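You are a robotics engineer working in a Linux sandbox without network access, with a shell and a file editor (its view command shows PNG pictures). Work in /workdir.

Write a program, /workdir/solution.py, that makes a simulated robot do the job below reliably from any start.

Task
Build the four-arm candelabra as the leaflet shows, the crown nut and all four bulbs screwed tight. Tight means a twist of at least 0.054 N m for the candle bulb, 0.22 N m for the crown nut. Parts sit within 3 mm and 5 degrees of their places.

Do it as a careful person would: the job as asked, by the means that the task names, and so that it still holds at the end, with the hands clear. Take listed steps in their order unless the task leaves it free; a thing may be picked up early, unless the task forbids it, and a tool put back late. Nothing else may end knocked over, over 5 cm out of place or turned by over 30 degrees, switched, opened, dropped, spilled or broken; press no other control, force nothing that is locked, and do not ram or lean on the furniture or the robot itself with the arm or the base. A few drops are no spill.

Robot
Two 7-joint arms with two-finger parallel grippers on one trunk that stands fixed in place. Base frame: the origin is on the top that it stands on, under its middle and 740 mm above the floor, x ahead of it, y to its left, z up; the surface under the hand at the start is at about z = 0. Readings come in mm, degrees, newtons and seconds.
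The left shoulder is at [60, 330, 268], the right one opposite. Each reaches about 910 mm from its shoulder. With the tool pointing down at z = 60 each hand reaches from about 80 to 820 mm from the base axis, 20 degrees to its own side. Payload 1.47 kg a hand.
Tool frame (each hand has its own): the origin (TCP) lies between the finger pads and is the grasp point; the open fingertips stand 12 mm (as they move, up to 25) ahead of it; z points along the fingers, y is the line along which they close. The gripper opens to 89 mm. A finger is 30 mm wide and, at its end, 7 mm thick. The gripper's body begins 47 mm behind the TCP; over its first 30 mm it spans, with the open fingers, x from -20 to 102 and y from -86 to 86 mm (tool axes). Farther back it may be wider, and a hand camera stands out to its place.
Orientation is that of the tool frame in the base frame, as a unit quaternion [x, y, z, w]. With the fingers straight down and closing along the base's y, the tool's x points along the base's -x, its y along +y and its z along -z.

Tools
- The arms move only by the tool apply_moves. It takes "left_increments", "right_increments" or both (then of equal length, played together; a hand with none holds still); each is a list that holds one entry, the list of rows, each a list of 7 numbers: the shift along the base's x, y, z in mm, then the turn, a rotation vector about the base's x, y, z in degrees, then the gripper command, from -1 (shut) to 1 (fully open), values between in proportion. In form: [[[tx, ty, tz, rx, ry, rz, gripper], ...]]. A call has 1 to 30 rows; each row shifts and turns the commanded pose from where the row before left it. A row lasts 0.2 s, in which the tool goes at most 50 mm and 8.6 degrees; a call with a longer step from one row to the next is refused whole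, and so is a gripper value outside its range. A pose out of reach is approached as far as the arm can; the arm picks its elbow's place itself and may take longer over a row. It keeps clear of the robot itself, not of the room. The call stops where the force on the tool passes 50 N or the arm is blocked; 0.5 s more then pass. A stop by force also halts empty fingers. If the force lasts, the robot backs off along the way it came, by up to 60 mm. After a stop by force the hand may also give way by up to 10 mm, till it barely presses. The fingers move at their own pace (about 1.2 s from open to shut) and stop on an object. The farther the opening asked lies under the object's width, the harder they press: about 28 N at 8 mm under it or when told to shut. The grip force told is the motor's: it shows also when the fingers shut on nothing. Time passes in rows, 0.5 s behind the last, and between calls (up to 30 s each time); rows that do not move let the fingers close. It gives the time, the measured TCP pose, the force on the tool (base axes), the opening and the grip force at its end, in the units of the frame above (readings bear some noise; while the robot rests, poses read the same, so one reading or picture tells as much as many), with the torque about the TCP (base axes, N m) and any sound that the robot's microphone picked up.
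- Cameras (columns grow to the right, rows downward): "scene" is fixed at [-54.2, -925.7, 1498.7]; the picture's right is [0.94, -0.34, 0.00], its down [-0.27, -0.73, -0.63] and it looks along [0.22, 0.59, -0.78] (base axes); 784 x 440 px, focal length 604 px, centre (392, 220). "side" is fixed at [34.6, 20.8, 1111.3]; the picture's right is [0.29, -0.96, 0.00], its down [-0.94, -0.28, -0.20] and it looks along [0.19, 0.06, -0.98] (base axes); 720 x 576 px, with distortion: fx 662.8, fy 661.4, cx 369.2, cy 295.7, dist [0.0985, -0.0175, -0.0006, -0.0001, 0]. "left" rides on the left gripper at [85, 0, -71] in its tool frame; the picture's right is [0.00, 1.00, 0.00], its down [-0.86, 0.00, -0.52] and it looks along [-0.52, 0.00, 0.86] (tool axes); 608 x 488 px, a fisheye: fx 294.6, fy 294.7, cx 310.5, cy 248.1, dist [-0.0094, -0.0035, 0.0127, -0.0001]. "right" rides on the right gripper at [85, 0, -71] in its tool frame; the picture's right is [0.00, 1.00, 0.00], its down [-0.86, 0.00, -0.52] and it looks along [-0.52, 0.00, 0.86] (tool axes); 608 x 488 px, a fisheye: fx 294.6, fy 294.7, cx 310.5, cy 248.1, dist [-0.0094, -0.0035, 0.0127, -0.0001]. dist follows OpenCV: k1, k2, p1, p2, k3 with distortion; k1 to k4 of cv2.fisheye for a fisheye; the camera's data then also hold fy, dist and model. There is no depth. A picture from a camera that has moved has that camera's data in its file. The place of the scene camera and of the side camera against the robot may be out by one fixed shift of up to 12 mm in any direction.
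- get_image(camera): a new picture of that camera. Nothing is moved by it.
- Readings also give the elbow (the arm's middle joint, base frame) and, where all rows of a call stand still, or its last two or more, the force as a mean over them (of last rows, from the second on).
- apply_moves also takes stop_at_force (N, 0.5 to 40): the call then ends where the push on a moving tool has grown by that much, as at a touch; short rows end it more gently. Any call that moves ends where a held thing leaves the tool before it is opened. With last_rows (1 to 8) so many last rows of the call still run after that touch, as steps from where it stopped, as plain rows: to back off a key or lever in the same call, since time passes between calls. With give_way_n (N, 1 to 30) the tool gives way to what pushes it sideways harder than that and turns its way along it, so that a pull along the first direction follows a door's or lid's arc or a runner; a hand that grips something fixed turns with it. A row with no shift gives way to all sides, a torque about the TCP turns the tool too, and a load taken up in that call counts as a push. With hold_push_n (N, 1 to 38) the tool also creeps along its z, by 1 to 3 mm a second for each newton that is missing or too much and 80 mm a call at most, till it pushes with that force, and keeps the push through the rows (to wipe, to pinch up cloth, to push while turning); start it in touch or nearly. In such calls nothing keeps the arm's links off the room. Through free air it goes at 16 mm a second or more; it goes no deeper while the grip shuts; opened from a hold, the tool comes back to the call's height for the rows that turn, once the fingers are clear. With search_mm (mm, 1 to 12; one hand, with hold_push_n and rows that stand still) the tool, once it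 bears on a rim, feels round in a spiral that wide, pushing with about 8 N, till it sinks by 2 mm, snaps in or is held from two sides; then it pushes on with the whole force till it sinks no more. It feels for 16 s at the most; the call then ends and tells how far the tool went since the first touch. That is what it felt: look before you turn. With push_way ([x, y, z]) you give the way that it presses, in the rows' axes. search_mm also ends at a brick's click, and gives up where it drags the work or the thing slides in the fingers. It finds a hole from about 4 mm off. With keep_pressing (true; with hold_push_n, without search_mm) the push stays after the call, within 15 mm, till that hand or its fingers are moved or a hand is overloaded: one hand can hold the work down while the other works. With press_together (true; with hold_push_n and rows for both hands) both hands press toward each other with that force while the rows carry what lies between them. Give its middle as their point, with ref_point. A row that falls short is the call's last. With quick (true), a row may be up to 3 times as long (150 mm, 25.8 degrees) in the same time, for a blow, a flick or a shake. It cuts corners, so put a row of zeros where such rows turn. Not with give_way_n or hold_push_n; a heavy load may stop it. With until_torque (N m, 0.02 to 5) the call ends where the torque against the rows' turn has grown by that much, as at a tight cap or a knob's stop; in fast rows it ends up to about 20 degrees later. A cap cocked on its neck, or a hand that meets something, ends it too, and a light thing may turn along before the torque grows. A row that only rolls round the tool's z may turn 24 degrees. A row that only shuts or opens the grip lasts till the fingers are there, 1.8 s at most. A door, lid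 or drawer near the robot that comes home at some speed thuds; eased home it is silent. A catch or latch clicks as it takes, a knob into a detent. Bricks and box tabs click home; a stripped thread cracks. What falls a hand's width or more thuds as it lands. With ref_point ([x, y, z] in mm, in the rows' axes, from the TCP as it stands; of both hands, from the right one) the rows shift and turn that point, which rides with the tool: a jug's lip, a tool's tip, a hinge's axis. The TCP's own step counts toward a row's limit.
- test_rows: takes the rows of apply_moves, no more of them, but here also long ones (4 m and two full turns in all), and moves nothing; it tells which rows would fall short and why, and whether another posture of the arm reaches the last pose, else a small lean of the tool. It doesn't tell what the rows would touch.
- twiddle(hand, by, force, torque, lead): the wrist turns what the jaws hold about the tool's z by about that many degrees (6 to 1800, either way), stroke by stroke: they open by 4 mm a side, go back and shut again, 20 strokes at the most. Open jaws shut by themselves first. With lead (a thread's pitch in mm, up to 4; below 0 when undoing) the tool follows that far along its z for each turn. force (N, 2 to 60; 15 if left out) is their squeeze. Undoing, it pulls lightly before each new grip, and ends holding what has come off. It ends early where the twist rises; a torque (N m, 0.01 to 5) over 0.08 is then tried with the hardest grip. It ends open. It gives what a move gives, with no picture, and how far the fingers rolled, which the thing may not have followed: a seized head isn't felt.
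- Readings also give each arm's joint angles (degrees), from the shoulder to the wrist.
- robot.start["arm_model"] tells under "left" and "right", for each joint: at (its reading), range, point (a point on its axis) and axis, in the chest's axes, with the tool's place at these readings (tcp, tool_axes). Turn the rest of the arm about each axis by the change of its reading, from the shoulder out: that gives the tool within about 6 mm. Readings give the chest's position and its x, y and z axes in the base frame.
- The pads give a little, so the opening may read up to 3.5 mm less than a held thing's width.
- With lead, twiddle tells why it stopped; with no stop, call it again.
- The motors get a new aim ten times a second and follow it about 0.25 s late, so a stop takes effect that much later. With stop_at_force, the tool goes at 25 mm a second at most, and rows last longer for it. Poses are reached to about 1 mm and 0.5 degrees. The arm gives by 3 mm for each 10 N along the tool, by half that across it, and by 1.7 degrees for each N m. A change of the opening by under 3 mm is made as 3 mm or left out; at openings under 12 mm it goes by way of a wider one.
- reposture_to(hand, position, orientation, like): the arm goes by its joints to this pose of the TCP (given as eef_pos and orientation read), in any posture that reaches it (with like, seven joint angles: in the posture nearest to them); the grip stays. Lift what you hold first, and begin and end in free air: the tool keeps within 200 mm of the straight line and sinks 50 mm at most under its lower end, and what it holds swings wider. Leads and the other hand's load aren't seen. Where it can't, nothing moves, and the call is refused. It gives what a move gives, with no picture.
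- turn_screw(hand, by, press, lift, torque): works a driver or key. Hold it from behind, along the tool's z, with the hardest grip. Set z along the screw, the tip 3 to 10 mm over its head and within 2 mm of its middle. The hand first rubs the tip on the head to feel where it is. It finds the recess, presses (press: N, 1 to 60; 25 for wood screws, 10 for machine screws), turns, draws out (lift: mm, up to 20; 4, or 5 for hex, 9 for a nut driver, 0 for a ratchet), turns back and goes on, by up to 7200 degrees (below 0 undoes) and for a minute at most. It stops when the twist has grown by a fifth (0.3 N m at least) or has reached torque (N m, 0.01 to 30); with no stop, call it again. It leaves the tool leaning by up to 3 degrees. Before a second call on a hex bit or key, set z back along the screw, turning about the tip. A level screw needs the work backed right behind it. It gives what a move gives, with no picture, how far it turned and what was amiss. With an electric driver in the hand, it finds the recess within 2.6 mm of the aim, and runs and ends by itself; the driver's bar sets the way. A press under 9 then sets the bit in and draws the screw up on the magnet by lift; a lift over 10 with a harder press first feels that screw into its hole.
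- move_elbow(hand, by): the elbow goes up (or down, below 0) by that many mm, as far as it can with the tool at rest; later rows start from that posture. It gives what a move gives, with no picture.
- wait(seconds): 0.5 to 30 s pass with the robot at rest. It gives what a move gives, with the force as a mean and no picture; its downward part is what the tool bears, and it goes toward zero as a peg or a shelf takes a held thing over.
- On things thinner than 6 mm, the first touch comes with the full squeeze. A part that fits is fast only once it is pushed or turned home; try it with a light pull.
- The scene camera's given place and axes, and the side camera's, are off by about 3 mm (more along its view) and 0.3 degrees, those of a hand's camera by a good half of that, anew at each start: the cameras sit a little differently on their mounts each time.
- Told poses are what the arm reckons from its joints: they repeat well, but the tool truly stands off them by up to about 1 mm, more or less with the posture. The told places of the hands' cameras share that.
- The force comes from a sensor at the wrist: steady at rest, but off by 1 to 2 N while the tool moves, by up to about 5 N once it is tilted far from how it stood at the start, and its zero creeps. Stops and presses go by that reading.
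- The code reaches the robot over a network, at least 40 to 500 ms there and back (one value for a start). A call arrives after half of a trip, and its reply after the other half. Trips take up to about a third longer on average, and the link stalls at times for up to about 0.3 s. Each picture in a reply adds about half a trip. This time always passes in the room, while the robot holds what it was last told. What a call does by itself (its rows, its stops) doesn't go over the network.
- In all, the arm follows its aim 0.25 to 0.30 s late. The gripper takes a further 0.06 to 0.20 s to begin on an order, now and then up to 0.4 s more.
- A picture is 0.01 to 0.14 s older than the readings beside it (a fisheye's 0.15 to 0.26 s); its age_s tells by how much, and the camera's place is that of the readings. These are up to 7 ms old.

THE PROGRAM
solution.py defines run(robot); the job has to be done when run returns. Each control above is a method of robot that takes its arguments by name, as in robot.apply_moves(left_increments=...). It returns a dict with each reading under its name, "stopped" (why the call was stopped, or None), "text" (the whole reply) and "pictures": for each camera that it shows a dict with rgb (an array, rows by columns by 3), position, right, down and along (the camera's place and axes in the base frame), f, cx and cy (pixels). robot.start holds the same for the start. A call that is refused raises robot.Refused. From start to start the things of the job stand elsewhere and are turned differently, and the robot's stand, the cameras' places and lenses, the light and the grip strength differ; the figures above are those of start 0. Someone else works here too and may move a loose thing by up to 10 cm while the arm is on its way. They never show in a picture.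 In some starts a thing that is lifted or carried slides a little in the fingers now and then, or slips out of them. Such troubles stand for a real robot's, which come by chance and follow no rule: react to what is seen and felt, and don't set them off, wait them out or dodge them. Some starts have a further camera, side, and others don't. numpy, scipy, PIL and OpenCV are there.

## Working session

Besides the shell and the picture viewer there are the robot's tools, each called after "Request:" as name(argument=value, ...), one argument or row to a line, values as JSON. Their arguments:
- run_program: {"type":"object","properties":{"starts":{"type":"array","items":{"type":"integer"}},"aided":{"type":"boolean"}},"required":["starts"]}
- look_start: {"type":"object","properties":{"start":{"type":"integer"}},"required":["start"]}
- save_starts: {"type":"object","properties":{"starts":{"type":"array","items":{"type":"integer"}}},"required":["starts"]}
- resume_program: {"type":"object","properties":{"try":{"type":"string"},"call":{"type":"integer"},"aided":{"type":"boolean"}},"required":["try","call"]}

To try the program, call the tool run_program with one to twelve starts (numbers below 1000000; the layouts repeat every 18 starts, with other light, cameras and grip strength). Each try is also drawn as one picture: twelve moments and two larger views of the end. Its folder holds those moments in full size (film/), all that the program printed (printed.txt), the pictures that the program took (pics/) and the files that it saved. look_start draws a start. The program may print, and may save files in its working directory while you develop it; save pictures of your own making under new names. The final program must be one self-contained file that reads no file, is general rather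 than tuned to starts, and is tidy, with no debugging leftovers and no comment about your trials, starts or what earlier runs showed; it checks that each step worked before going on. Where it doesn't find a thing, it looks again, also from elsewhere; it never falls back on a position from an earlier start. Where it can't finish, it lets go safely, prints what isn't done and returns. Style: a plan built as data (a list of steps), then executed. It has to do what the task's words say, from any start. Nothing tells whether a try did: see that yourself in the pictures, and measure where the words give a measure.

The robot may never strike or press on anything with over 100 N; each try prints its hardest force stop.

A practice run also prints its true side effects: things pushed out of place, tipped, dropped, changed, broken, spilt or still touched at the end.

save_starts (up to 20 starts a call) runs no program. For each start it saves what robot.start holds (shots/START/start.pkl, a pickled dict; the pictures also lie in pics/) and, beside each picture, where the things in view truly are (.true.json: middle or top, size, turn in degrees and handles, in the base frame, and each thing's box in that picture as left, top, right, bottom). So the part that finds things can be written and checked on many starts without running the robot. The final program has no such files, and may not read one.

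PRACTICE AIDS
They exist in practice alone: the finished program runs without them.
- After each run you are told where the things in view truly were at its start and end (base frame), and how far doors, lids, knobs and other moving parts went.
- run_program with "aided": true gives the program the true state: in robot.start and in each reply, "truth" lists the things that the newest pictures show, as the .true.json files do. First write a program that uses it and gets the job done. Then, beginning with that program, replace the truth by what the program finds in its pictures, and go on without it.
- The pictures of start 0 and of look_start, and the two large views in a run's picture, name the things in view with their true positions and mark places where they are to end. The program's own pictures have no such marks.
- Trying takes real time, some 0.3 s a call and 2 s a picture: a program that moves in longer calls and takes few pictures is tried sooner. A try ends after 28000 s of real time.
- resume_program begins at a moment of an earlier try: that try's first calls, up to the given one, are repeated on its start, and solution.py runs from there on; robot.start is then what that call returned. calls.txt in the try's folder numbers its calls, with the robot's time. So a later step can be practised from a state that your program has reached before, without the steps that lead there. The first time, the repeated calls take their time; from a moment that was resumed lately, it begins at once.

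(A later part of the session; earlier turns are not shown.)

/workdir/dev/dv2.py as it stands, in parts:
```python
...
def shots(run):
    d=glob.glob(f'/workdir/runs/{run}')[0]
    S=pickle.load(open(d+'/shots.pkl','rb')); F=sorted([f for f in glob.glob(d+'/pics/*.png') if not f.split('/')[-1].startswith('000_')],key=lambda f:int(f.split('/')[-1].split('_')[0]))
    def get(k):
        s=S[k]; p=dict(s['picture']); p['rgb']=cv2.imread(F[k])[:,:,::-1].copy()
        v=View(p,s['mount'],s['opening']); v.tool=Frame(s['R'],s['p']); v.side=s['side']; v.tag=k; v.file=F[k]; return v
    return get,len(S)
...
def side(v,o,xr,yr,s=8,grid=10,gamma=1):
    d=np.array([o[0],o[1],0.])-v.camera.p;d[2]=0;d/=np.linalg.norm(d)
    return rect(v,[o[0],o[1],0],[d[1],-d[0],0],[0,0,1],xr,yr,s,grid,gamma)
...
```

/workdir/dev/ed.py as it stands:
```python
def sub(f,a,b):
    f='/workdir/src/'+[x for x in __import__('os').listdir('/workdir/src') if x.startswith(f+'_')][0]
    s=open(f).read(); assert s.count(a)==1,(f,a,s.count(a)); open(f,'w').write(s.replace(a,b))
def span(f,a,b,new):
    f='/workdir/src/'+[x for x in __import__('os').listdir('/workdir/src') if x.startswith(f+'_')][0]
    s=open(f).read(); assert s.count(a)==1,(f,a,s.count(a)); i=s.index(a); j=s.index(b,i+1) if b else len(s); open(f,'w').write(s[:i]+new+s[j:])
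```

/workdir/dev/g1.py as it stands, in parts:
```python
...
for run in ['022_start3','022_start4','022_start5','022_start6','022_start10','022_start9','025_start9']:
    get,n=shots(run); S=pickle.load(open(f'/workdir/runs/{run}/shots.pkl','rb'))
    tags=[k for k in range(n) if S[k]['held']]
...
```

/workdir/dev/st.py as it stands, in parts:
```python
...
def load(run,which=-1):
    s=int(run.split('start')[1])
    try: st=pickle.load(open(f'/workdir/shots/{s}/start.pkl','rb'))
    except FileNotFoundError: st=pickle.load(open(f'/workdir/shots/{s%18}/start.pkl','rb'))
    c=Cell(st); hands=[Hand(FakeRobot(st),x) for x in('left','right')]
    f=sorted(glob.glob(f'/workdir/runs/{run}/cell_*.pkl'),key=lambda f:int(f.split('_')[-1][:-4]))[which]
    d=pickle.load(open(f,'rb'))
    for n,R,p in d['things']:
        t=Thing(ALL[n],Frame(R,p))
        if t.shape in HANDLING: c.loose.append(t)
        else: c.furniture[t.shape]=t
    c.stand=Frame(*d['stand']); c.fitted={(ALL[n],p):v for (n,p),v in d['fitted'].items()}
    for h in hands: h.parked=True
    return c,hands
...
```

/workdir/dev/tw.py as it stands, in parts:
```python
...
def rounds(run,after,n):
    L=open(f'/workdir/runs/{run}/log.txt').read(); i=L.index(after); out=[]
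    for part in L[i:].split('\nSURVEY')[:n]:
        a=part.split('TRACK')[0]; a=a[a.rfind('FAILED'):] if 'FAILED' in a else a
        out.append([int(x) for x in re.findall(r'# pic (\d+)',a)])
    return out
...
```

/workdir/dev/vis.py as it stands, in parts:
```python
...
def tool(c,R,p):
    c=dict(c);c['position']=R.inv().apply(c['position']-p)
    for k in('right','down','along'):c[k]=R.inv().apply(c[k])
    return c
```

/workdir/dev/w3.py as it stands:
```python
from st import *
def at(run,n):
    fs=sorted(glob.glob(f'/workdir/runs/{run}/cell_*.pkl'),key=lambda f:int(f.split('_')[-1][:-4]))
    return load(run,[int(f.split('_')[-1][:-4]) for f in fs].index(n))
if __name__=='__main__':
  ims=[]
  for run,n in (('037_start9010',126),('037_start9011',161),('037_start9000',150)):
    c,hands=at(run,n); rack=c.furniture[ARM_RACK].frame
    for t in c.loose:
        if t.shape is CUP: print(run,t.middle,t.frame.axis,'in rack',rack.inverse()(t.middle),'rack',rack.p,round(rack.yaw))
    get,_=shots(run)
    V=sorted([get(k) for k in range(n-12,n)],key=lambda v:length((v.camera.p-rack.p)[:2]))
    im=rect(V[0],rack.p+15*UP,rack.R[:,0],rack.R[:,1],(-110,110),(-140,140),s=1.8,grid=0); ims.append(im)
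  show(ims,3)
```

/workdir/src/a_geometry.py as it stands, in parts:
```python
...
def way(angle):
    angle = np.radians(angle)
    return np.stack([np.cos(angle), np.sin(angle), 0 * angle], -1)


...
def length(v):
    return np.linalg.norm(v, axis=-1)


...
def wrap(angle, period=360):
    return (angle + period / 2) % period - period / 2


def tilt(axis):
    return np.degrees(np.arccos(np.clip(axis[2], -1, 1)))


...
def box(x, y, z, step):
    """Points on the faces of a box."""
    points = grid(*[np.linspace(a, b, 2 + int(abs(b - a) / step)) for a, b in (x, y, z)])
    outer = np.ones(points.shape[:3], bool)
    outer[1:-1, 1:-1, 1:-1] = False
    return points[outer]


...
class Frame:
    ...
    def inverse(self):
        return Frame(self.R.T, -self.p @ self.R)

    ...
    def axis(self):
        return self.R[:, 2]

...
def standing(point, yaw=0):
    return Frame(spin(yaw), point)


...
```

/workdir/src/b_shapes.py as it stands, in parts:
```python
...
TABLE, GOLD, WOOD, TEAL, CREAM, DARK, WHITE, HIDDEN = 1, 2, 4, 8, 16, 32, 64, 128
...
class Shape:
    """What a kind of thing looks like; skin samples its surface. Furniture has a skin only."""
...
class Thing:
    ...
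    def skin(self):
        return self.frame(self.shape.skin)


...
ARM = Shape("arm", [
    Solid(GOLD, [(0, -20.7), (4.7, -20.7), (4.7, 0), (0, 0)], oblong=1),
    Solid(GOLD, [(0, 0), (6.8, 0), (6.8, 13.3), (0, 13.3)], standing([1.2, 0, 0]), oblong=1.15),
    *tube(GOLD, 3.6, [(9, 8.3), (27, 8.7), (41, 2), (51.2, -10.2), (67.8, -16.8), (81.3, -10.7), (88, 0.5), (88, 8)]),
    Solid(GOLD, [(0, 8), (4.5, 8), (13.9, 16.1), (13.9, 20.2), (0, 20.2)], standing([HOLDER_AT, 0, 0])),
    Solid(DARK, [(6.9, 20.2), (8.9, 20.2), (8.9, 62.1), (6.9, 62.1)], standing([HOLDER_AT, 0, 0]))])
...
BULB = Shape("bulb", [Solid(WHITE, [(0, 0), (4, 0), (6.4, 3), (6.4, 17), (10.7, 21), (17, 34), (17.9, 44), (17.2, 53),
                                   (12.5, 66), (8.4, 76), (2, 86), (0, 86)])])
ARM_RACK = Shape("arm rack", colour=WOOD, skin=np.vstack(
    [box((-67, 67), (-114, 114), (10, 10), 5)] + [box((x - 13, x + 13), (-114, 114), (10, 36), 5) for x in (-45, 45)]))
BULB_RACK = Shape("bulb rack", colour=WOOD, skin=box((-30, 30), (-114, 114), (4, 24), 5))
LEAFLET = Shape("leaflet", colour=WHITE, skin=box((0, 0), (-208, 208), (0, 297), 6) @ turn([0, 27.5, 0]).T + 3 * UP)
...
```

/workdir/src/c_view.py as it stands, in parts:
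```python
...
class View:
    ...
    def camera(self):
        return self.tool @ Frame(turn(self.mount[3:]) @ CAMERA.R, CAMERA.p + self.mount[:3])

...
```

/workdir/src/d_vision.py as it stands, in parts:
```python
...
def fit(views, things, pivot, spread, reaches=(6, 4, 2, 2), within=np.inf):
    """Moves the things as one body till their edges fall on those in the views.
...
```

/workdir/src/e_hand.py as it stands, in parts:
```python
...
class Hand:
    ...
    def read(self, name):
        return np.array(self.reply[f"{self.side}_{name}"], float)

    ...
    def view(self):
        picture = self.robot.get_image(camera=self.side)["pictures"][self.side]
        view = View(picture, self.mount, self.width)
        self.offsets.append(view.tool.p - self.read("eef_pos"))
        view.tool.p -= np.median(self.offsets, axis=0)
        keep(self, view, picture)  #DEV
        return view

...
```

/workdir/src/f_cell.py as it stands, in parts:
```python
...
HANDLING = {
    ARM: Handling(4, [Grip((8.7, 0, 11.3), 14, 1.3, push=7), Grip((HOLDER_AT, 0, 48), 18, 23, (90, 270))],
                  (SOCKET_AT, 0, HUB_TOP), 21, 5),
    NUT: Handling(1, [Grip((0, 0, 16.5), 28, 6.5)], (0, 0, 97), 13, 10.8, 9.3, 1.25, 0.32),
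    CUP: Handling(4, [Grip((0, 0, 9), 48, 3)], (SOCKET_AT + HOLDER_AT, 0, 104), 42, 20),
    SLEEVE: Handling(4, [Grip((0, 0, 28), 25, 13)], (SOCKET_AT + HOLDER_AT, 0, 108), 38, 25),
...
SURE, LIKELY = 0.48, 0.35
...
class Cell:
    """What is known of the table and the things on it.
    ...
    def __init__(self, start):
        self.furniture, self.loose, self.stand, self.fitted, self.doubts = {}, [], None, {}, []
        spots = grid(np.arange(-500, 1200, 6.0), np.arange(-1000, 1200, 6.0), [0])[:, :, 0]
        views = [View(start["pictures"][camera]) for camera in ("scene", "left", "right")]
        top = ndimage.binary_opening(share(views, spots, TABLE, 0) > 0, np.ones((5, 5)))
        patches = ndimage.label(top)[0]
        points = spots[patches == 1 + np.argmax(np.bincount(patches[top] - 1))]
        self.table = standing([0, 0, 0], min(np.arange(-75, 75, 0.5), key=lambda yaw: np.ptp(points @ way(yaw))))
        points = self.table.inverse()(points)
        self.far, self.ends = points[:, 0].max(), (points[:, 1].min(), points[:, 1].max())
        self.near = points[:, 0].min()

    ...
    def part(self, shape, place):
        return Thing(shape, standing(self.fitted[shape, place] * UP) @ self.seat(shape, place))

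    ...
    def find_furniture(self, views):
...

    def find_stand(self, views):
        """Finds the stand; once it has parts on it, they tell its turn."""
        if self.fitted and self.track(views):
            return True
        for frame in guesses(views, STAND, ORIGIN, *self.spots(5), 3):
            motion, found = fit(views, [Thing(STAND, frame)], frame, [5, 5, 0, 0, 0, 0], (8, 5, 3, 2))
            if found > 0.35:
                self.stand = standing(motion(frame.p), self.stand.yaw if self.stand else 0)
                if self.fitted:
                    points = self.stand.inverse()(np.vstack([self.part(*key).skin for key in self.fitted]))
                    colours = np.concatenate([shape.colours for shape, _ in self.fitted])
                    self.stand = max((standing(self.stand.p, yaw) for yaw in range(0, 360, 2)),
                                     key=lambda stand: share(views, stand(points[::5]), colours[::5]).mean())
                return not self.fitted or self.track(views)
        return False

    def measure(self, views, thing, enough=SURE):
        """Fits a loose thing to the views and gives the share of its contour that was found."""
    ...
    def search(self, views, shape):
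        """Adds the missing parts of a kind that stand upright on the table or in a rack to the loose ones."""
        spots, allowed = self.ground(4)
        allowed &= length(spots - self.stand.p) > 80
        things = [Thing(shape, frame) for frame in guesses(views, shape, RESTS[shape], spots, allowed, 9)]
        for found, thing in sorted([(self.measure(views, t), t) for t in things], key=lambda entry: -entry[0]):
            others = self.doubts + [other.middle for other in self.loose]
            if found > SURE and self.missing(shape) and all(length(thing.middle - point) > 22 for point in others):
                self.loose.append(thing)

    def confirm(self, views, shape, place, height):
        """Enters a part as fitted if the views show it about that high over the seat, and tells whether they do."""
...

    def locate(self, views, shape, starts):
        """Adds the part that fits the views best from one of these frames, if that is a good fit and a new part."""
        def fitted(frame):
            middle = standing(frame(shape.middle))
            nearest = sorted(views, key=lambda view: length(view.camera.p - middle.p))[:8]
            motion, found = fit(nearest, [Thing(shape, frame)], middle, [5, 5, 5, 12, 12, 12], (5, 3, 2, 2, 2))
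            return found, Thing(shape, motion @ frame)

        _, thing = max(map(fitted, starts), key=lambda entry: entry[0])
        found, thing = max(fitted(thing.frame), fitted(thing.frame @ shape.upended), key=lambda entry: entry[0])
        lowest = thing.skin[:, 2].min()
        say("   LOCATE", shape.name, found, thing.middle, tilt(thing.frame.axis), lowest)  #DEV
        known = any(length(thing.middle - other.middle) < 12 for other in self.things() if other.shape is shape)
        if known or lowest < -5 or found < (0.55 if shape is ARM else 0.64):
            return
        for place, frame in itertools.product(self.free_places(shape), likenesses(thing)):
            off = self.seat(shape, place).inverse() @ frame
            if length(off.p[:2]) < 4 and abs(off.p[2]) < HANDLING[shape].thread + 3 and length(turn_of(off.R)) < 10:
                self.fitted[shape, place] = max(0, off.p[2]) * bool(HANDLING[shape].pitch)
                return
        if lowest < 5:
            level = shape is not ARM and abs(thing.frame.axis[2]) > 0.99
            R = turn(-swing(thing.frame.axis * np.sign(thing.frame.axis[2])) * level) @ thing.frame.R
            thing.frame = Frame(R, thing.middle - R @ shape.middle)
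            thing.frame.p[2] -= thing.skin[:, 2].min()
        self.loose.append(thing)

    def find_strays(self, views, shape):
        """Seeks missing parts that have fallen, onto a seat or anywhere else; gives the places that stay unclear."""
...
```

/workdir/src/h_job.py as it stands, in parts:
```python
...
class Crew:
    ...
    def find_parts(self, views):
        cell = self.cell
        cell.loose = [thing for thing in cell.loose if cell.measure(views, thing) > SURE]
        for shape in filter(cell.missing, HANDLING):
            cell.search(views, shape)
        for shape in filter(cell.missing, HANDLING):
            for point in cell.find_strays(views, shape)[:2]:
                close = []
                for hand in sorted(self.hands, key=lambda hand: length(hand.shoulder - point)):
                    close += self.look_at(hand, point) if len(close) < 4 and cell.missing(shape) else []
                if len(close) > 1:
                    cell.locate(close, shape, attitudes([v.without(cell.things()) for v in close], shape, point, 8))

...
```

View /workdir/v/m.png

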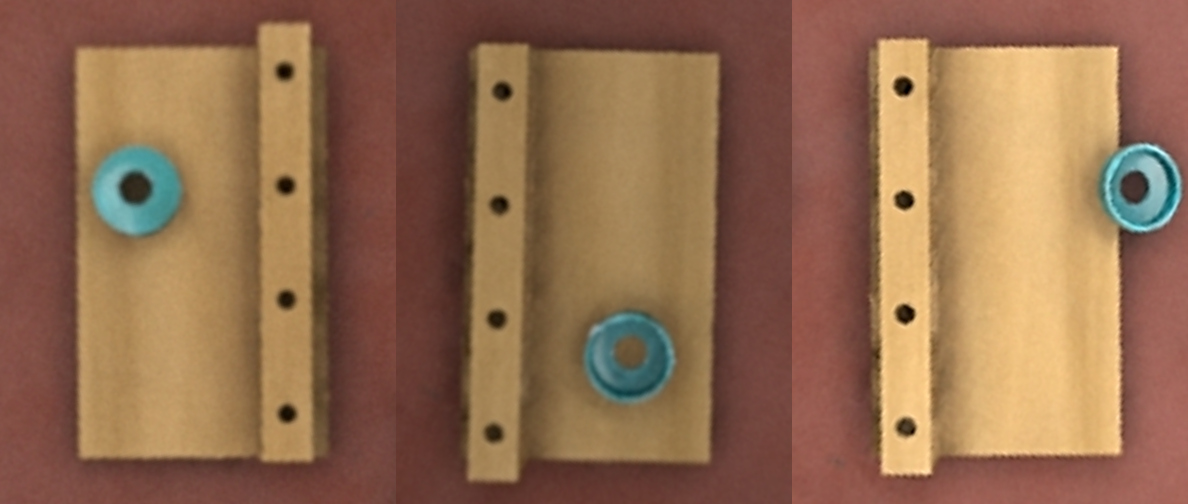

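```bash
cd /workdir/dev; python3 - <<'E'
from ed import *
span('b','ARM_RACK = Shape(','BULB_RACK = Shape','''ARM_RACK = Shape("arm rack", colour=WOOD, skin=np.vstack([box((-67, 67), (-114, 114), (10, 10), 5),
                                                         box((32, 58), (-114, 114), (10, 36), 5)]))
''')
sub('f','''        self.furniture, self.loose, self.stand, self.fitted, self.doubts = {}, [], None, {}, []
''','''        self.furniture, self.loose, self.stand, self.fitted, self.doubts, self.pegs = {}, [], None, {}, [], []
''')
sub('f','''    def find_stand(self, views):''','''    def face_rack(self):
        """Turns the arm rack, whose outline is alike either way round, so that its rail is on the pegs' side."""
        self.pegs = self.pegs or [thing.frame.p for thing in self.loose if thing.shape is ARM]
        rack = self.furniture.get(ARM_RACK)
        if rack and sum(rack.frame.inverse()(peg)[0] for peg in self.pegs) < 0:
            rack.frame = rack.frame @ standing([0, 0, 0], 180)

    def find_stand(self, views):''')
sub('h','''            cell.search(views, shape)
''','''            cell.search(views, shape)
        cell.face_rack()
''')
E
cat > x1.py <<'E'
from w3 import *
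import re
for run in sorted(glob.glob('/workdir/runs/03[23]_*'))[:21]:
    run=run.split('/')[-1]
    s=int(run.split('start')[1]); st=pickle.load(open(f'/workdir/shots/{s%18}/start.pkl','rb')); c=Cell(st)
    get,n=shots(run)
    log=open(f'/workdir/runs/{run}/log.txt').read()
    first=log[:log.index('SURVEY')]
    V=[get(k) for k in range(first.count('# pic'))]; V=[v for v in V if v.tool.p[2]>300]
    c.find_furniture(V); c.stand=standing([-900,0,0]); c.search(V,ARM); c.face_rack()
    r=c.furniture[ARM_RACK].frame
    print(run,len(V),np.mean([r.inverse()(p) for p in c.pegs],0),[round(wrap(t.frame.yaw-r.yaw-180)) for t in c.loose])
E
time python3 x1.py
```

```text
032_start3600 12 [42.77  4.06 36.  ] [1, 1, 1, 1]
032_start3601 12 [47.36 -1.01 36.  ] [-2, -1, -2, -2]
032_start3602 12 [50.33  3.88 36.  ] [-1, -1, -1, 0]
032_start3603 12 [43.31  3.33 36.  ] [1, 1, 2, 2]
032_start3604 12 nan []
032_start3605 12 [45.72 -4.56 36.  ] [-3, -4, -4, -4]
032_start3606 12 [41.59  5.39 36.  ] [0, 1, 0, 1]
032_start3607 12 [44.11  1.8  36.  ] [1, 1, 1, 1]
032_start3608 12 [49.58 -2.04 36.  ] [1, 1, 1, 0]
032_start3609 12 [40.54 92.89 36.  ] [2]
033_start3610 12 [46.77  0.69 36.  ] [0, 1, 1, 0]
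033_start3611 12 [46.96  1.16 36.  ] [2, 2, 2, 2]
033_start3612 12 [46.94 -3.71 36.  ] [0, 0, 1, 0]
033_start3613 12 [43.7  -3.75 36.  ] [-2, -2, -2, -2]
033_start3614 7 [42.89 -5.42 36.  ] [-3, -4, -3, -3]
033_start3615 12 [44.24  4.55 36.  ] [1, 1, 1, 1]
033_start3616 12 [41.83 -2.67 36.  ] [-2, -2, -2, -2]
033_start3617 12 [47.24 -3.98 36.  ] [-1, -2, -2, -1]
033_start7200 12 [44.53  3.45 36.  ] [1, 0, 1, 1]
033_start7205 12 [44.02 -3.77 36.  ] [-4, -3, -3, -4]
033_start7207 12 [45.46 -2.53 36.  ] [-2, -2, -2, -2]
numpy/_core/fromnumeric.py:3860: RuntimeWarning: Mean of empty slice.
  return _methods._mean(a, axis=axis, dtype=dtype,
numpy/_core/_methods.py:144: RuntimeWarning: invalid value encountered in scalar divide
  ret = ret.dtype.type(ret / rcount)

real	5m21.895s
user	5m17.596s
sys	0m1.555s
```

```bash
cd /workdir; for r in runs/032_* runs/033_*; do echo -n "$r: "; awk '/SURVEY/{exit} /LOCATE|TRACES/{printf "%s;", $0}' $r/log.txt | cut -c1-300; echo; done; grep -h -m1 "SURVEY" runs/032_start3604/log.txt | cut -c1-1500
```

```text
runs/032_start3600: 
runs/032_start3601: 
runs/032_start3602: 
runs/032_start3603: 
runs/032_start3604: 
runs/032_start3605: 
runs/032_start3606: 
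runs/032_start3607: 
runs/032_start3608: 
runs/032_start3609: 
runs/033_start3610: 
runs/033_start3611: 
runs/033_start3612: 
runs/033_start3613: 
runs/033_start3614: 
runs/033_start3615: 
runs/033_start3616: 
runs/033_start3617: 
runs/033_start7200: 
runs/033_start7205: 
runs/033_start7207: 
SURVEY [('leaflet', array([550. ,   0. , 134.7]), 0), ('arm rack', array([346., 304.,  23.]), -6), ('bulb rack', array([ 416., -214.,   14.]), 3), ('stand', array([259.7,  11.3,  53.7]), -21), ('arm', array([331. , 218. ,  54.2]), 173), ('arm', array([347.6, 337. ,  54.2]), 172), ('arm', array([356.4, 396.4,  54.1]), 172), ('arm', array([339.6, 277.4,  54. ]), 172), ('crown nut', array([120.8, -85.8,  23. ]), -1), ('drip cup', array([115. , 484.2,   7. ]), 0), ('drip cup', array([161.3, 360.6,   7. ]), 0), ('drip cup', array([130. , 219.7,   7. ]), 0), ('drip cup', array([211. , 198.3,   7. ]), 0), ('sleeve', array([ 319.3, -299.3,   19.1]), 0), ('sleeve', array([ 150.8, -230.4,   19.1]), 0), ('sleeve', array([ 219.9, -131.3,   19.1]), 0), ('sleeve', array([ 268.4, -149.7,   19.1]), 0), ('bulb', array([ 421.3, -303.1,   51. ]), 0), ('bulb', array([ 410.2, -123.6,   51. ]), 0), ('bulb', array([ 417.6, -243.2,   51. ]), 0), ('bulb', array([ 414. , -183.4,   51. ]), 0)]
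```

```bash
cd /workdir/dev; cat > x2.py <<'E'
from w3 import *
for run in ('032_start3604','032_start3609'):
    s=int(run.split('start')[1]); st=pickle.load(open(f'/workdir/shots/{s%18}/start.pkl','rb')); c=Cell(st)
    get,n=shots(run)
    log=open(f'/workdir/runs/{run}/log.txt').read()
    first=log[:log.index('SURVEY')]
    V=[get(k) for k in range(first.count('# pic'))]; last={v.side:None for v in V}
    S=pickle.load(open(f'/workdir/runs/{run}/shots.pkl','rb')); M={s['side']:s['mount'] for s in S}
    V=[v for v in V if v.tool.p[2]>300]
    for cal in (0,1):
        if cal:
            for v in V: v.mount=M[v.side]
        c.loose=[]; c.stand=standing([-900,0,0]); c.search(V,ARM)
        print(run,cal,M,len(c.loose))
E
time python3 x2.py
```

```text
032_start3604 0 {'left': array([ 0.66,  0.74, -3.18, -0.22, -0.1 , -0.03]), 'right': array([-0.91,  0.56,  1.27, -0.15, -0.06, -0.08])} 0
032_start3604 1 {'left': array([ 0.66,  0.74, -3.18, -0.22, -0.1 , -0.03]), 'right': array([-0.91,  0.56,  1.27, -0.15, -0.06, -0.08])} 4
032_start3609 0 {'left': array([-3.8 , -0.02,  2.39, -0.01, -0.31,  0.22]), 'right': array([ 0.18,  0.67, -0.7 , -0.19, -0.11, -0.09])} 1
032_start3609 1 {'left': array([-3.8 , -0.02,  2.39, -0.01, -0.31,  0.22]), 'right': array([ 0.18,  0.67, -0.7 , -0.19, -0.11, -0.09])} 4
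real	0m26.406s
user	0m26.171s
sys	0m0.272s
```

```bash
cd /workdir/dev; cat > x3.py <<'E'
from w3 import *
def free(views, shape, frame):
    middle = standing(frame(shape.middle))
    nearest = sorted(views, key=lambda view: length(view.camera.p - middle.p))[:8]
    motion, found = fit(nearest, [Thing(shape, frame)], middle, [5, 5, 5, 12, 12, 12], (5, 3, 2, 2, 2))
    return found, Thing(shape, motion @ frame)
for run,n in (('037_start9010',126),('037_start9011',161),('037_start9000',150),('037_start9012',0),('037_start9006',0)):
    if not n: n=sorted(int(f.split('_')[-1][:-4]) for f in glob.glob(f'/workdir/runs/{run}/cell_*.pkl'))[0]
    c,hands=at(run,n); get,_=shots(run)
    S=pickle.load(open(f'/workdir/runs/{run}/shots.pkl','rb')); M={s['side']:s['mount'] for s in S}
    V=[get(k) for k in range(max(0,n-22),n)]; V=[v for v in V if v.tool.p[2]>300][-12:]
    for v in V: v.mount=M[v.side]
    print(run,len(V))
    for t in c.loose:
        if t.frame.axis[2]>.99 and (t.shape is not BULB or n<30):
            f0=c.measure(V,t); nearest=sorted(V,key=lambda view: length(view.camera.p-t.middle))[:8]; f8=c.measure(nearest,t)
            f1,a=free(V,t.shape,t.frame); f2,b=free(V,t.shape,a.frame); f3,u=free(V,t.shape,a.frame@t.shape.upended)
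            print('  ',t.shape.name,t.middle,'%.2f %.2f free %.2f again %.2f'%(f0,f8,f1,f2),(b.middle-t.middle),'tilt %.0f'%tilt(b.frame.axis),'| upended %.2f'%f3,u.middle-t.middle,'%.0f'%tilt(u.frame.axis),flush=True)
E
time python3 x3.py
```

```text
037_start9010 12
   sleeve [ 338.19 -307.34   19.1 ] 0.95 0.95 free 0.95 again 0.95 [-0.09 -0.1   0.21] tilt 1 | upended 0.94 [-0.01 -0.08  0.22] 179
   sleeve [238.8 -95.8  19.1] 0.90 0.89 free 0.90 again 0.90 [-0.04  0.01  0.22] tilt 0 | upended 0.90 [0.04 0.04 0.19] 180
   sleeve [311.36 -87.75  19.1 ] 0.84 0.84 free 0.86 again 0.85 [-0.03 -0.01  0.46] tilt 0 | upended 0.85 [ 0.07 -0.03  0.45] 180
   sleeve [ 306.32 -206.54   19.1 ] 0.92 0.92 free 0.92 again 0.92 [-0.06 -0.14  0.12] tilt 1 | upended 0.92 [-0.03 -0.12  0.13] 179
   drip cup [339.72 472.43   7.  ] 0.49 0.49 free 0.53 again 0.53 [ 0.75 -2.1   6.09] tilt 2 | upended 0.90 [ 0.48 -1.93 10.69] 180
037_start9011 12
   sleeve [ 292.75 -251.18   19.1 ] 0.88 0.88 free 0.89 again 0.90 [-0.05  0.01  1.36] tilt 1 | upended 0.89 [0.03 0.01 1.37] 179
   sleeve [ 309.85 -195.47   19.1 ] 0.86 0.85 free 0.86 again 0.86 [ 0.05 -0.01  0.93] tilt 0 | upended 0.86 [ 0.09 -0.01  0.94] 180
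   sleeve [231.84 -63.16  19.1 ] 0.82 0.82 free 0.82 again 0.81 [-0.05 -0.01  0.43] tilt 1 | upended 0.82 [-0.05  0.04  0.46] 179
   sleeve [ 407.98 -115.43   19.1 ] 0.91 0.92 free 0.94 again 0.94 [-0.18  0.01  1.74] tilt 1 | upended 0.94 [-0.12 -0.    1.74] 179
   drip cup [392.21 499.78   7.  ] 0.55 0.56 free 0.83 again 0.83 [-1.08 -4.13 10.12] tilt 0 | upended 0.58 [-1.41 -4.23 13.63] 179
037_start9000 10
   sleeve [ 329.28 -193.15   19.1 ] 0.88 0.88 free 0.90 again 0.91 [-0.14  0.13  1.88] tilt 1 | upended 0.90 [-0.05  0.09  1.88] 179
   sleeve [467.98  31.63  19.1 ] 0.82 0.82 free 0.86 again 0.87 [-0.58 -0.17  3.56] tilt 1 | upended 0.87 [-0.54 -0.12  3.64] 179
   sleeve [ 237.44 -205.07   19.1 ] 0.88 0.88 free 0.89 again 0.89 [-0.35  0.01  1.59] tilt 2 | upended 0.90 [-0.27  0.1   1.49] 178
   sleeve [ 341.1 -131.    19.1] 0.90 0.92 free 0.94 again 0.94 [-0.08 -0.02  2.15] tilt 1 | upended 0.94 [-0.04 -0.01  2.18] 179
   drip cup [306.45 385.95   7.  ] 0.54 0.54 free 0.85 again 0.84 [ 0.46 -1.95  6.75] tilt 24 | upended 0.63 [-1.56 -1.33 10.88] 157
037_start9012 12
   arm [372.36 189.07  55.2 ] 0.69 0.70 free 0.70 again 0.70 [ 0.02 -0.01  0.12] tilt 2 | upended 0.14 [ 0.55  0.06 -6.11] 176
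   arm [367.47 308.74  55.13] 0.69 0.69 free 0.69 again 0.69 [ 0.03 -0.04  0.19] tilt 2 | upended 0.15 [-0.39  1.4  -5.03] 178
   arm [364.97 368.71  54.87] 0.68 0.68 free 0.69 again 0.69 [ 0.13 -0.06  0.36] tilt 3 | upended 0.15 [ 0.35 -0.98 -5.17] 180
   arm [369.94 248.99  55.07] 0.66 0.66 free 0.67 again 0.67 [ 0.08 -0.03  0.38] tilt 2 | upended 0.13 [-0.42  0.63 -3.02] 173
   crown nut [ 182.58 -202.32   23.  ] 0.79 0.79 free 0.82 again 0.82 [ 0.37 -0.04  1.13] tilt 0 | upended 0.25 [-0.35 -0.77  2.97] 174
   drip cup [196.36 339.82   7.  ] 0.82 0.82 free 0.85 again 0.84 [ 0.49 -0.07  1.35] tilt 2 | upended 0.63 [0.4  0.03 6.11] 177
   drip cup [233.09 456.     7.  ] 0.81 0.81 free 0.84 again 0.85 [ 0.4  -0.28  1.65] tilt 3 | upended 0.63 [ 0.46 -0.23  6.19] 176
   drip cup [141.83 202.79   7.  ] 0.80 0.80 free 0.83 again 0.83 [0.47 0.01 1.4 ] tilt 2 | upended 0.57 [ 0.53 -0.11  6.39] 177
   drip cup [225.07 176.99   7.  ] 0.79 0.80 free 0.84 again 0.84 [ 0.27 -0.01  0.93] tilt 2 | upended 0.62 [ 0.14 -0.02  5.72] 176
   sleeve [ 291.01 -373.54   19.1 ] 0.94 0.94 free 0.94 again 0.94 [-0.1   0.03  0.27] tilt 1 | upended 0.94 [ 0.01 -0.01  0.27] 179
   sleeve [ 345.82 -320.67   19.1 ] 0.92 0.92 free 0.92 again 0.92 [-0.15 -0.15  0.41] tilt 1 | upended 0.92 [-0.08 -0.14  0.38] 179
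   sleeve [ 299.67 -266.32   19.1 ] 0.90 0.90 free 0.90 again 0.90 [-0.12 -0.04  0.55] tilt 1 | upended 0.90 [-0.08 -0.05  0.54] 179
   sleeve [ 262.44 -187.8    19.1 ] 0.86 0.86 free 0.88 again 0.88 [-0.1  -0.11  0.29] tilt 1 | upended 0.88 [-0.02 -0.11  0.3 ] 179
   bulb [ 438.51 -234.51   51.  ] 0.79 0.83 free 0.84 again 0.84 [-0.03  0.05  0.53] tilt 0 | upended 0.70 [-0.14 -0.    2.11] 177
   bulb [ 438.49 -294.41   51.  ] 0.79 0.79 free 0.79 again 0.80 [-0.02  0.05  0.43] tilt 0 | upended 0.67 [-0.12 -0.01  2.03] 175
   bulb [ 438.61 -174.75   51.  ] 0.78 0.82 free 0.83 again 0.83 [-0.04  0.15  0.6 ] tilt 0 | upended 0.74 [-0.16  0.22  3.95] 178
   bulb [ 438.39 -354.4    51.  ] 0.77 0.77 free 0.78 again 0.78 [0.05 0.07 0.35] tilt 0 | upended 0.70 [-0.2  -0.05  2.73] 174
037_start9006 12
   arm [369.88 243.6   54.74] 0.71 0.71 free 0.71 again 0.71 [-0.   -0.   -0.07] tilt 2 | upended 0.12 [ 0.12  0.33 -4.57] 174
   arm [381.43 302.62  54.71] 0.65 0.65 free 0.65 again 0.65 [ 0.01 -0.05  0.24] tilt 3 | upended 0.20 [ 0.51  2.89 -6.22] 177
   arm [392.8  361.47  54.87] 0.64 0.64 free 0.64 again 0.64 [-0.   -0.01  0.12] tilt 2 | upended 0.22 [-0.92  0.36 -5.71] 177
   arm [404.36 420.44  54.66] 0.59 0.59 free 0.60 again 0.59 [ 0.01 -0.03  0.16] tilt 3 | upended 0.16 [-0.86 -0.92 -5.86] 174
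   crown nut [158.59 -81.94  23.  ] 0.82 0.83 free 0.84 again 0.85 [0.16 0.02 0.54] tilt 0 | upended 0.33 [-1.04 -1.69  1.04] 176
   drip cup [238.81 232.58   7.  ] 0.83 0.83 free 0.84 again 0.84 [ 0.04 -0.06  0.54] tilt 1 | upended 0.62 [ 0.21 -0.24  6.28] 175
   drip cup [251.1  456.97   7.  ] 0.82 0.82 free 0.85 again 0.85 [ 0.07 -0.19  1.12] tilt 4 | upended 0.63 [ 0.31 -0.45  6.11] 175
   drip cup [145.82 408.37   7.  ] 0.80 0.80 free 0.83 again 0.83 [ 0.13 -0.13  0.66] tilt 3 | upended 0.61 [-0.01 -0.13  5.39] 177
   drip cup [241.99 377.3    7.  ] 0.80 0.80 free 0.84 again 0.84 [ 0.12 -0.12  0.7 ] tilt 2 | upended 0.63 [ 0.28 -0.03  6.18] 176
   sleeve [ 363.55 -278.19   19.1 ] 0.96 0.96 free 0.95 again 0.95 [-0.05 -0.    0.65] tilt 0 | upended 0.96 [ 0.06 -0.    0.66] 179
   sleeve [ 393.64 -124.91   19.1 ] 0.93 0.93 free 0.94 again 0.94 [-0.07  0.05  0.53] tilt 1 | upended 0.94 [-0.02  0.05  0.55] 179
   sleeve [375.58 -59.65  19.1 ] 0.91 0.91 free 0.91 again 0.91 [-0.03 -0.    0.47] tilt 0 | upended 0.92 [ 0.05 -0.    0.46] 180
   sleeve [306.7  -84.08  19.1 ] 0.88 0.89 free 0.89 again 0.89 [-0.05  0.01  0.37] tilt 1 | upended 0.90 [0.02 0.   0.36] 179
   bulb [ 463.21 -200.74   51.  ] 0.84 0.85 free 0.85 again 0.85 [-0.1   0.07  0.76] tilt 0 | upended 0.76 [-0.37  0.19  3.25] 176
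   bulb [ 459.52 -140.97   51.  ] 0.82 0.82 free 0.82 again 0.82 [-0.07 -0.04  0.67] tilt 0 | upended 0.70 [-0.49  0.19  3.82] 176
   bulb [ 467.02 -260.69   51.  ] 0.78 0.81 free 0.81 again 0.82 [-0.08  0.06  0.63] tilt 0 | upended 0.73 [-0.35  0.01  2.8 ] 176
   bulb [ 470.61 -320.47   51.  ] 0.76 0.77 free 0.77 again 0.78 [-0.16  0.14  0.85] tilt 0 | upended 0.72 [-0.29  0.33  3.04] 174
real	0m35.024s
user	0m34.551s
sys	0m0.273s
```

```bash
cd /workdir/dev; python3 - <<'E'
from ed import *
sub('f','''                self.loose.append(thing)

    def confirm(''','''                self.admit(views, thing, found)

    def admit(self, views, thing, found):
        """Enters a loose part, unless it fits the views far better lying in another way."""
        if not self.locate(views, thing.shape, [thing.frame], found + 0.12):
            self.loose.append(thing)

    def confirm(''')
sub('f','''    def locate(self, views, shape, starts):
        """Adds the part that fits the views best from one of these frames, if that is a good fit and a new part."""''','''    def locate(self, views, shape, starts, least=0):
        """Enters the part that fits best from one of these frames, if it is new and fits well; tells whether it did."""''')
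sub('f','''        if known or lowest < -5 or found < (0.55 if shape is ARM else 0.64):
            return
''','''        if known or lowest < -5 or found < max(least, 0.55 if shape is ARM else 0.64):
            return False
''')
sub('f','''bool(HANDLING[shape].pitch)
                return
''','''bool(HANDLING[shape].pitch)
                return True
''')
sub('f','''            thing.frame.p[2] -= thing.skin[:, 2].min()
        self.loose.append(thing)
''','''            thing.frame.p[2] -= thing.skin[:, 2].min()
        self.loose.append(thing)
        return True
''')
sub('f','''        say("   LOCATE", shape.name''','''        found > least and say("   LOCATE", shape.name''')
sub('h','''        cell = self.cell
        cell.loose = [thing for thing in cell.loose if cell.measure(views, thing) > SURE]
''','''        cell = self.cell
        known, cell.loose = cell.loose, []
        for thing in known:
            if (found := cell.measure(views, thing)) > SURE:
                cell.admit(views, thing, found)
''')
E
cd ..; grep -n -B14 "FAILED.*held up" runs/037_start9016/log.txt | grep -v "# pic" | cut -c1-330 | head -60; echo ------; grep -n -B6 "FAILED.*held up" runs/037_start9012/log.txt | grep -v "# pic" | cut -c1-360 | head -30; grep -c "held up" runs/03*/log.txt | grep -v ":0"
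```

```text
1667-   STAYED bulb 0.87 0.8 [ 0.6 -1.1  0.7]
1668-STEP set in bulb 4 0
1669-TAKE bulb right [ 247.6 -103.9   17.9] [ 247.8 -108.    41.3 -266.8   -0.   -45. ] Grip(point=array([ 4.9,  0.4, 42.2]), width=np.float64(40.68425013748188), floor=0, yaws=(0,), push=0, spare=10)
1670-   . 2994.2 r apply [ 386.7  -34.5  248.6 -142.6    2.3    0.7] F [ 0.4 -0.9 -0.4] Mz -0.02 w 50.4 j [ 23  -7  19 121   0  65   5]  
1671-   . 2995.7 r apply [ 385.9  -35.   268.5 -142.6    2.3    0.7] F [ 0.9 -0.7 -0.1] Mz -0.01 w 50.4 j [ 23  -8  19 118   0  68   5]  
1672-   . 2997.1 r repos [ 386.8  -34.7  269.4 -142.6    2.3    0.7] F [ 0.7 -0.7 -0.2] Mz -0.02 w 50.4 j [ 37  -7   6 118  -2  69   6] {'position': [386.39959218011273, -34.51483874798407, 268.8246744613274], 'like': [np.float64(43.45020972551904), -15, 0, 130, 0, 70, 4.685082912696373], 'orientation': [0.9468660279349003, 0.32
1673-   . 2998.8 r repos [ 344.2  -88.2  268.3 -184.     1.3  -14.7] F [ 1.  -0.6 -0.3] Mz -0.04 w 50.4 j [ 37 -10  -2 120   8  83  38] {'position': [344.5119883980384, -87.83379119013856, 268.8246744613274], 'like': [np.float64(35.14352302304495), -15, 0, 130, 0, 70, 44.33958275950178], 'orientation': [0.9912708580860621, -0.03
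1674-   . 3000.4 r repos [ 299.3 -138.3  268.4 -225.7    0.8  -29.9] F [ 0.4 -0.7  0.2] Mz 0.0 w 50.4 j [ 28 -25  -8 137  24  82  61] {'position': [299.71241744835424, -138.269586826499, 268.8246744613274], 'like': [np.float64(17.97459542007328), -15, 0, 130, 0, 70, 83.99408260630719], 'orientation': [0.8916518167029839, -0.3727
1675-   . 3001.9 r repos [ 325.4 -130.5  268.5 -266.9    0.1  -44.9] F [-0.4 -0.4  0.3] Mz -0.03 w 50.4 j [ 26 -40 -13 154  41  61  82] {'position': [325.4208410996223, -130.73424683937264, 268.8246744613274], 'like': [np.float64(5.125247477524548), -15, 0, 130, 0, 70, 123.64858245311257], 'orientation': [0.6713856259987458, -0.
1676-   . 3005.2 r apply [ 251.9 -186.1  119.2 -266.8    0.1  -44.9] F [-0.5 -0.5  0.7] Mz -0.05 w 50.4 j [-12 -41  13 176  60  67  47]  
1678-   MEASURE 0.72 [266.5 -67.6  19.8] [ 89.4  59.9 -89.2]
1679-   . 3007.0 r apply [ 251.6 -172.4  105.  -266.7    0.1  -44.9] F [-0.5 -0.5  0.8] Mz -0.04 w 50.4 j [-13 -37  20 177  68  65  44]  {'right hand out of reach, approached as far as the arm can': "row 2 (row 2: the arm would meet the robot's body; short by 13.0 mm and 0.0 degrees)"}
1680:FAILED set in bulb 4 the right hand was held up
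--
1762-   . 3156.3 l repos [317.1 445.7 330.  114.    0.    3.6] F [ 0.3 -1.6 -1.1] Mz 0.0 w 88.8 j [-25 -39  -2 134   2  85 -92] {'position': [317.0101826786588, 445.5200763479964, 330.0], 'like': [np.float64(-27.088770341564), -15, 0, 130, 0, 70, -90.04015913844091], 'orientation': [0.838910689962819, -0.543489222205377, 0.02449
1763-   . 3157.6 l repos [274.  510.2 330.2 130.2   0.3   0.2] F [ 0.3 -1.3 -1. ] Mz -0.01 w 88.8 j [-38 -39  -2 134  -1  86 -89] {'position': [274.4924440733138, 510.18053071223096, 330.0], 'like': [np.float64(-40.00000000000001), -15, 0, 130, 0, 70, -90.04015913844091], 'orientation': [0.9061596228721597, -0.422935855510248, 0
1764-   . 3159.4 l apply [274.4 509.7 329.9 129.9  -0.1  -0.3] F [ 0.5 -1.5 -1.3] Mz 0.0 w 88.8 j [-38 -39  -1 134  -1  85 -89]  
1765-   . 3161.3 r apply [ 274.2 -509.2  329.6 -130.1    0.     0.1] F [ 0.2 -0.6 -0.2] Mz -0.02 w 50.8 j [-38 -39  -2 134  -1  85 -89]  
1766-   unreachable right [ 247.3 -108.3   41.3 -266.9   -0.   -45. ] right hand would fall short: row 8 (row 8: the arm would meet the robot's body; short by 98.0 mm and 0.0 degrees; another posture of the arm reaches the last pose)
1767-   . 3163.6 r repos [ 307.1 -442.4  330.5 -157.6   -0.    -9. ] F [ 0.8 -0.7 -0.3] Mz -0.04 w 50.8 j [-29 -35   7 130  -2  91 -46] {'position': [307.072709603763, -442.9566202790391, 329.90999999999997], 'like': [np.float64(-19.173616580852656), -15, 0, 130, 0, 70, -47.25823439625384], 'orientation': [0.9775214750114163, 0.
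1768-   . 3165.4 r repos [ 319.8 -371.1  329.5 -184.8   -0.1  -18. ] F [ 0.6 -0.9 -0.1] Mz -0.04 w 50.8 j [-10 -26   2 124   0 101  -4] {'position': [320.2695700266867, -372.0957447132345, 329.90999999999997], 'like': [np.float64(-8.216912937084372), -15, 0, 130, 0, 70, -4.492105273151367], 'orientation': [0.9868696164228635, -0
1769-   . 3167.3 r repos [ 313.9 -302.3  329.8 -212.1   -0.1  -26.9] F [ 0.7 -0.6 -0.2] Mz -0.01 w 50.8 j [ 24 -27 -23 123   6 103  37] {'position': [314.1458512797914, -302.43028643925294, 329.90999999999997], 'like': [np.float64(-5.273170483269783), -15, 0, 130, 0, 70, 38.274023849951135], 'orientation': [0.9344278812943598, -
1770-   . 3168.8 r repos [ 290.3 -238.6  329.9 -239.6    0.2  -35.8] F [ 0.3 -0.9  0.2] Mz -0.01 w 50.8 j [ 17 -35 -18 134  21  97  63] {'position': [290.28452614325573, -238.9788070761714, 329.90999999999997], 'like': [np.float64(-6.433075321975191), -15, 0, 130, 0, 70, 81.04015297305364], 'orientation': [0.8256526500944157, -0
1771-   . 3170.6 r repos [ 325.8 -130.4  329.9 -266.8   -0.2  -44.8] F [-0.6 -0.5  0.3] Mz -0.05 w 50.8 j [ 43 -46 -25 148  27  62  99] {'position': [325.633947533653, -130.3521229713864, 329.90999999999997], 'like': [np.float64(5.203008035985765), -15, 0, 130, 0, 70, 123.80628209615611], 'orientation': [0.67068168744321, -0.635
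1772-   . 3173.4 r apply [ 250.7 -185.3  119.3 -266.8    0.2  -45. ] F [-0.5 -0.2  0.4] Mz -0.04 w 50.8 j [ 30 -50 -40 181  22  45  73]  
1774-   MEASURE 0.76 [266.8 -67.6  19.9] [ 89.6  59.9 -89.3]
1775-   . 3175.0 r apply [ 250.8 -177.6  111.1 -266.9    0.1  -44.9] F [-0.6 -0.4  0.4] Mz -0.05 w 50.8 j [ 34 -47 -39 181  27  41  70]  {'right hand out of reach, approached as far as the arm can': "row 1 (row 1: the arm would meet the robot's body; short by 5.0 mm and 0.0 degrees)"}
1776:FAILED set in bulb 4 the right hand was held up
--
1859-   . 3318.5 l repos [340.5 371.6 329.8 208.7   0.1   6.5] F [ 0.9 -0.9 -1.5] Mz 0.03 w 88.8 j [ -7 -44   0 138  -2  80  22] {'position': [340.3801100902904, 371.2850551847718, 330.0], 'like': [np.float64(-6.152365786415944), -15, 0, 130, 0, 70, 19.992930835766344], 'orientation': [0.9679453995662928, 0.24429293860730497, 0.
1860-   . 3319.9 l repos [317.3 446.  330.1 224.2   0.1   3. ] F [ 0.6 -0.8 -1.4] Mz 0.01 w 88.8 j [-23 -41   0 136  -1  82  21] {'position': [316.99654154726085, 445.5274690713161, 330.0], 'like': [np.float64(-23.122140094764426), -15, 0, 130, 0, 70, 19.992930835766344], 'orientation': [0.9262616059448687, 0.375749978822261, 0.
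1861-   . 3321.3 l repos [273.9 510.6 330.1 240.    0.1  -0.3] F [ 0.5 -0.6 -1.1] Mz 0.0 w 88.8 j [-40 -39   0 134   0  85  20] {'position': [274.4924440733138, 510.18053071223096, 330.0], 'like': [np.float64(-40.00000000000001), -15, 0, 130, 0, 70, 19.992930835766344], 'orientation': [0.866056247184327, 0.4999465738586472, 0.0,
1862-   . 3323.1 l apply [274.4 510.1 329.9 239.9  -0.   -0.3] F [ 0.6 -0.9 -1.2] Mz 0.0 w 88.8 j [-40 -39   0 134   0  85  20]  
1863-   . 3324.8 r apply [ 274.9 -509.6  329.8 -240.     0.     0. ] F [ 0.6 -0.8  0.2] Mz -0.01 w 50.8 j [-40 -39   0 134   0  85  20]  
1864-   . 3326.6 r repos [ 308.  -442.7  330.1 -245.2   -0.1   -8.9] F [ 0.6 -0.9  0.2] Mz 0.0 w 50.8 j [-25 -34  -3 130   4  91  38] {'position': [307.481205100563, -443.1071390427945, 330.03000000000003], 'like': [np.float64(-29.381105676917088), -15, 0, 130, 0, 70, 40.732547275424906], 'orientation': [0.8392323088971373, -0.5
1865-   . 3329.0 r repos [ 320.4 -372.3  329.7 -250.4    0.1  -17.9] F [ 0.2 -1.2  0.2] Mz -0.02 w 50.8 j [  2 -35 -17 130   6  93  59] {'position': [320.8752405281738, -372.25068039846917, 330.03000000000003], 'like': [np.float64(-21.80566455775554), -15, 0, 130, 0, 70, 61.43352364701093], 'orientation': [0.8057112857429662, -0
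1866-   . 3330.3 r repos [ 314.4 -302.2  329.6 -255.9   -0.1  -26.8] F [ 0.2 -0.8  0.7] Mz 0.01 w 50.8 j [  2 -38 -13 134  17  93  68] {'position': [314.9673892270969, -302.4821714190071, 330.03000000000003], 'like': [np.float64(-16.115688159471755), -15, 0, 130, 0, 70, 82.1345000185969], 'orientation': [0.7661385786869995, -0.5
1867-   . 3331.6 r repos [ 308.2 -232.2  330.3 -261.3   -0.1  -35.8] F [-0.2 -1.1  0.6] Mz -0.01 w 50.8 j [  9 -42 -13 141  27  87  78] {'position': [308.7021516322466, -231.9672023548453, 330.03000000000003], 'like': [np.float64(-9.589818080271325), -15, 0, 130, 0, 70, 102.83547639018292], 'orientation': [0.7212335576066161, -0
1868-   . 3333.3 r repos [ 325.6 -131.6  329.5 -266.6    0.2  -44.8] F [-0.5 -0.4  0.7] Mz -0.03 w 50.8 j [ 43 -46 -25 148  28  62  99] {'position': [325.3273002856193, -131.08418876703504, 330.03000000000003], 'like': [np.float64(5.053227429122613), -15, 0, 130, 0, 70, 123.536452761769], 'orientation': [0.671792246905107, -0.63
1869-   . 3336.1 r apply [ 252.3 -185.6  118.8 -266.7   -0.1  -45. ] F [-0.3 -0.4  0.7] Mz -0.01 w 50.8 j [ 31 -50 -41 181  22  44  73]  
1871-   MEASURE 0.73 [267.  -68.1  19.7] [ 89.3  59.8 -89.4]
1872-   . 3337.9 r apply [ 251.9 -177.   108.6 -266.7   -0.1  -45. ] F [-0.5 -0.7  0.9] Mz -0.04 w 50.8 j [ 35 -46 -40 181  28  40  70]  {'right hand out of reach, approached as far as the arm can': "row 2 (row 2: the arm would meet the robot's body; short by 16.0 mm and 0.0 degrees)"}
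1873:FAILED set in bulb 4 the right hand was held up
------
982-   . 1355.6 l apply [180.6 363.4  84.6 195.3   0.1 -25.1] F [ 0.3 -0.3  0. ] Mz 0.01 w 66.8 j [-15 -36  -1 173   0  69   0]  
984-   MEASURE 0.73 [154.1 356.7   0. ] [0.  0.  0.5]
985-   . 1359.3 l apply [155.2 357.   30.  195.3   0.1 -25.1] F [ 0.  -0.1  0.6] Mz 0.03 w 66.8 j [-15 -29  -1 181  -1  54   0] {'stop_at_force': 6} 
986-   . 1361.3 l apply [155.4 357.   30.2 195.3   0.1 -25. ] F [-0.2  0.   0.7] Mz 0.04 w 48.3 j [-15 -29  -1 181  -1  54   0]  
987-   . 1362.5 l apply [156.2 356.6  38.5 195.3   0.1 -25. ] F [ 0.  -0.1 -0.1] Mz 0.02 w 48.3 j [-15 -32  -1 180   0  57   0] {'stop_at_force': 12} {'left hand out of reach, approached as far as the arm can': "row 3 (row 3: the arm would meet the robot's body; short by 4.0 mm and 0.0 degrees)"}
988:FAILED set on drip cup 4 the left hand was held up
runs/030_start0/log.txt:3
runs/037_start9012/log.txt:1
runs/037_start9016/log.txt:3
```

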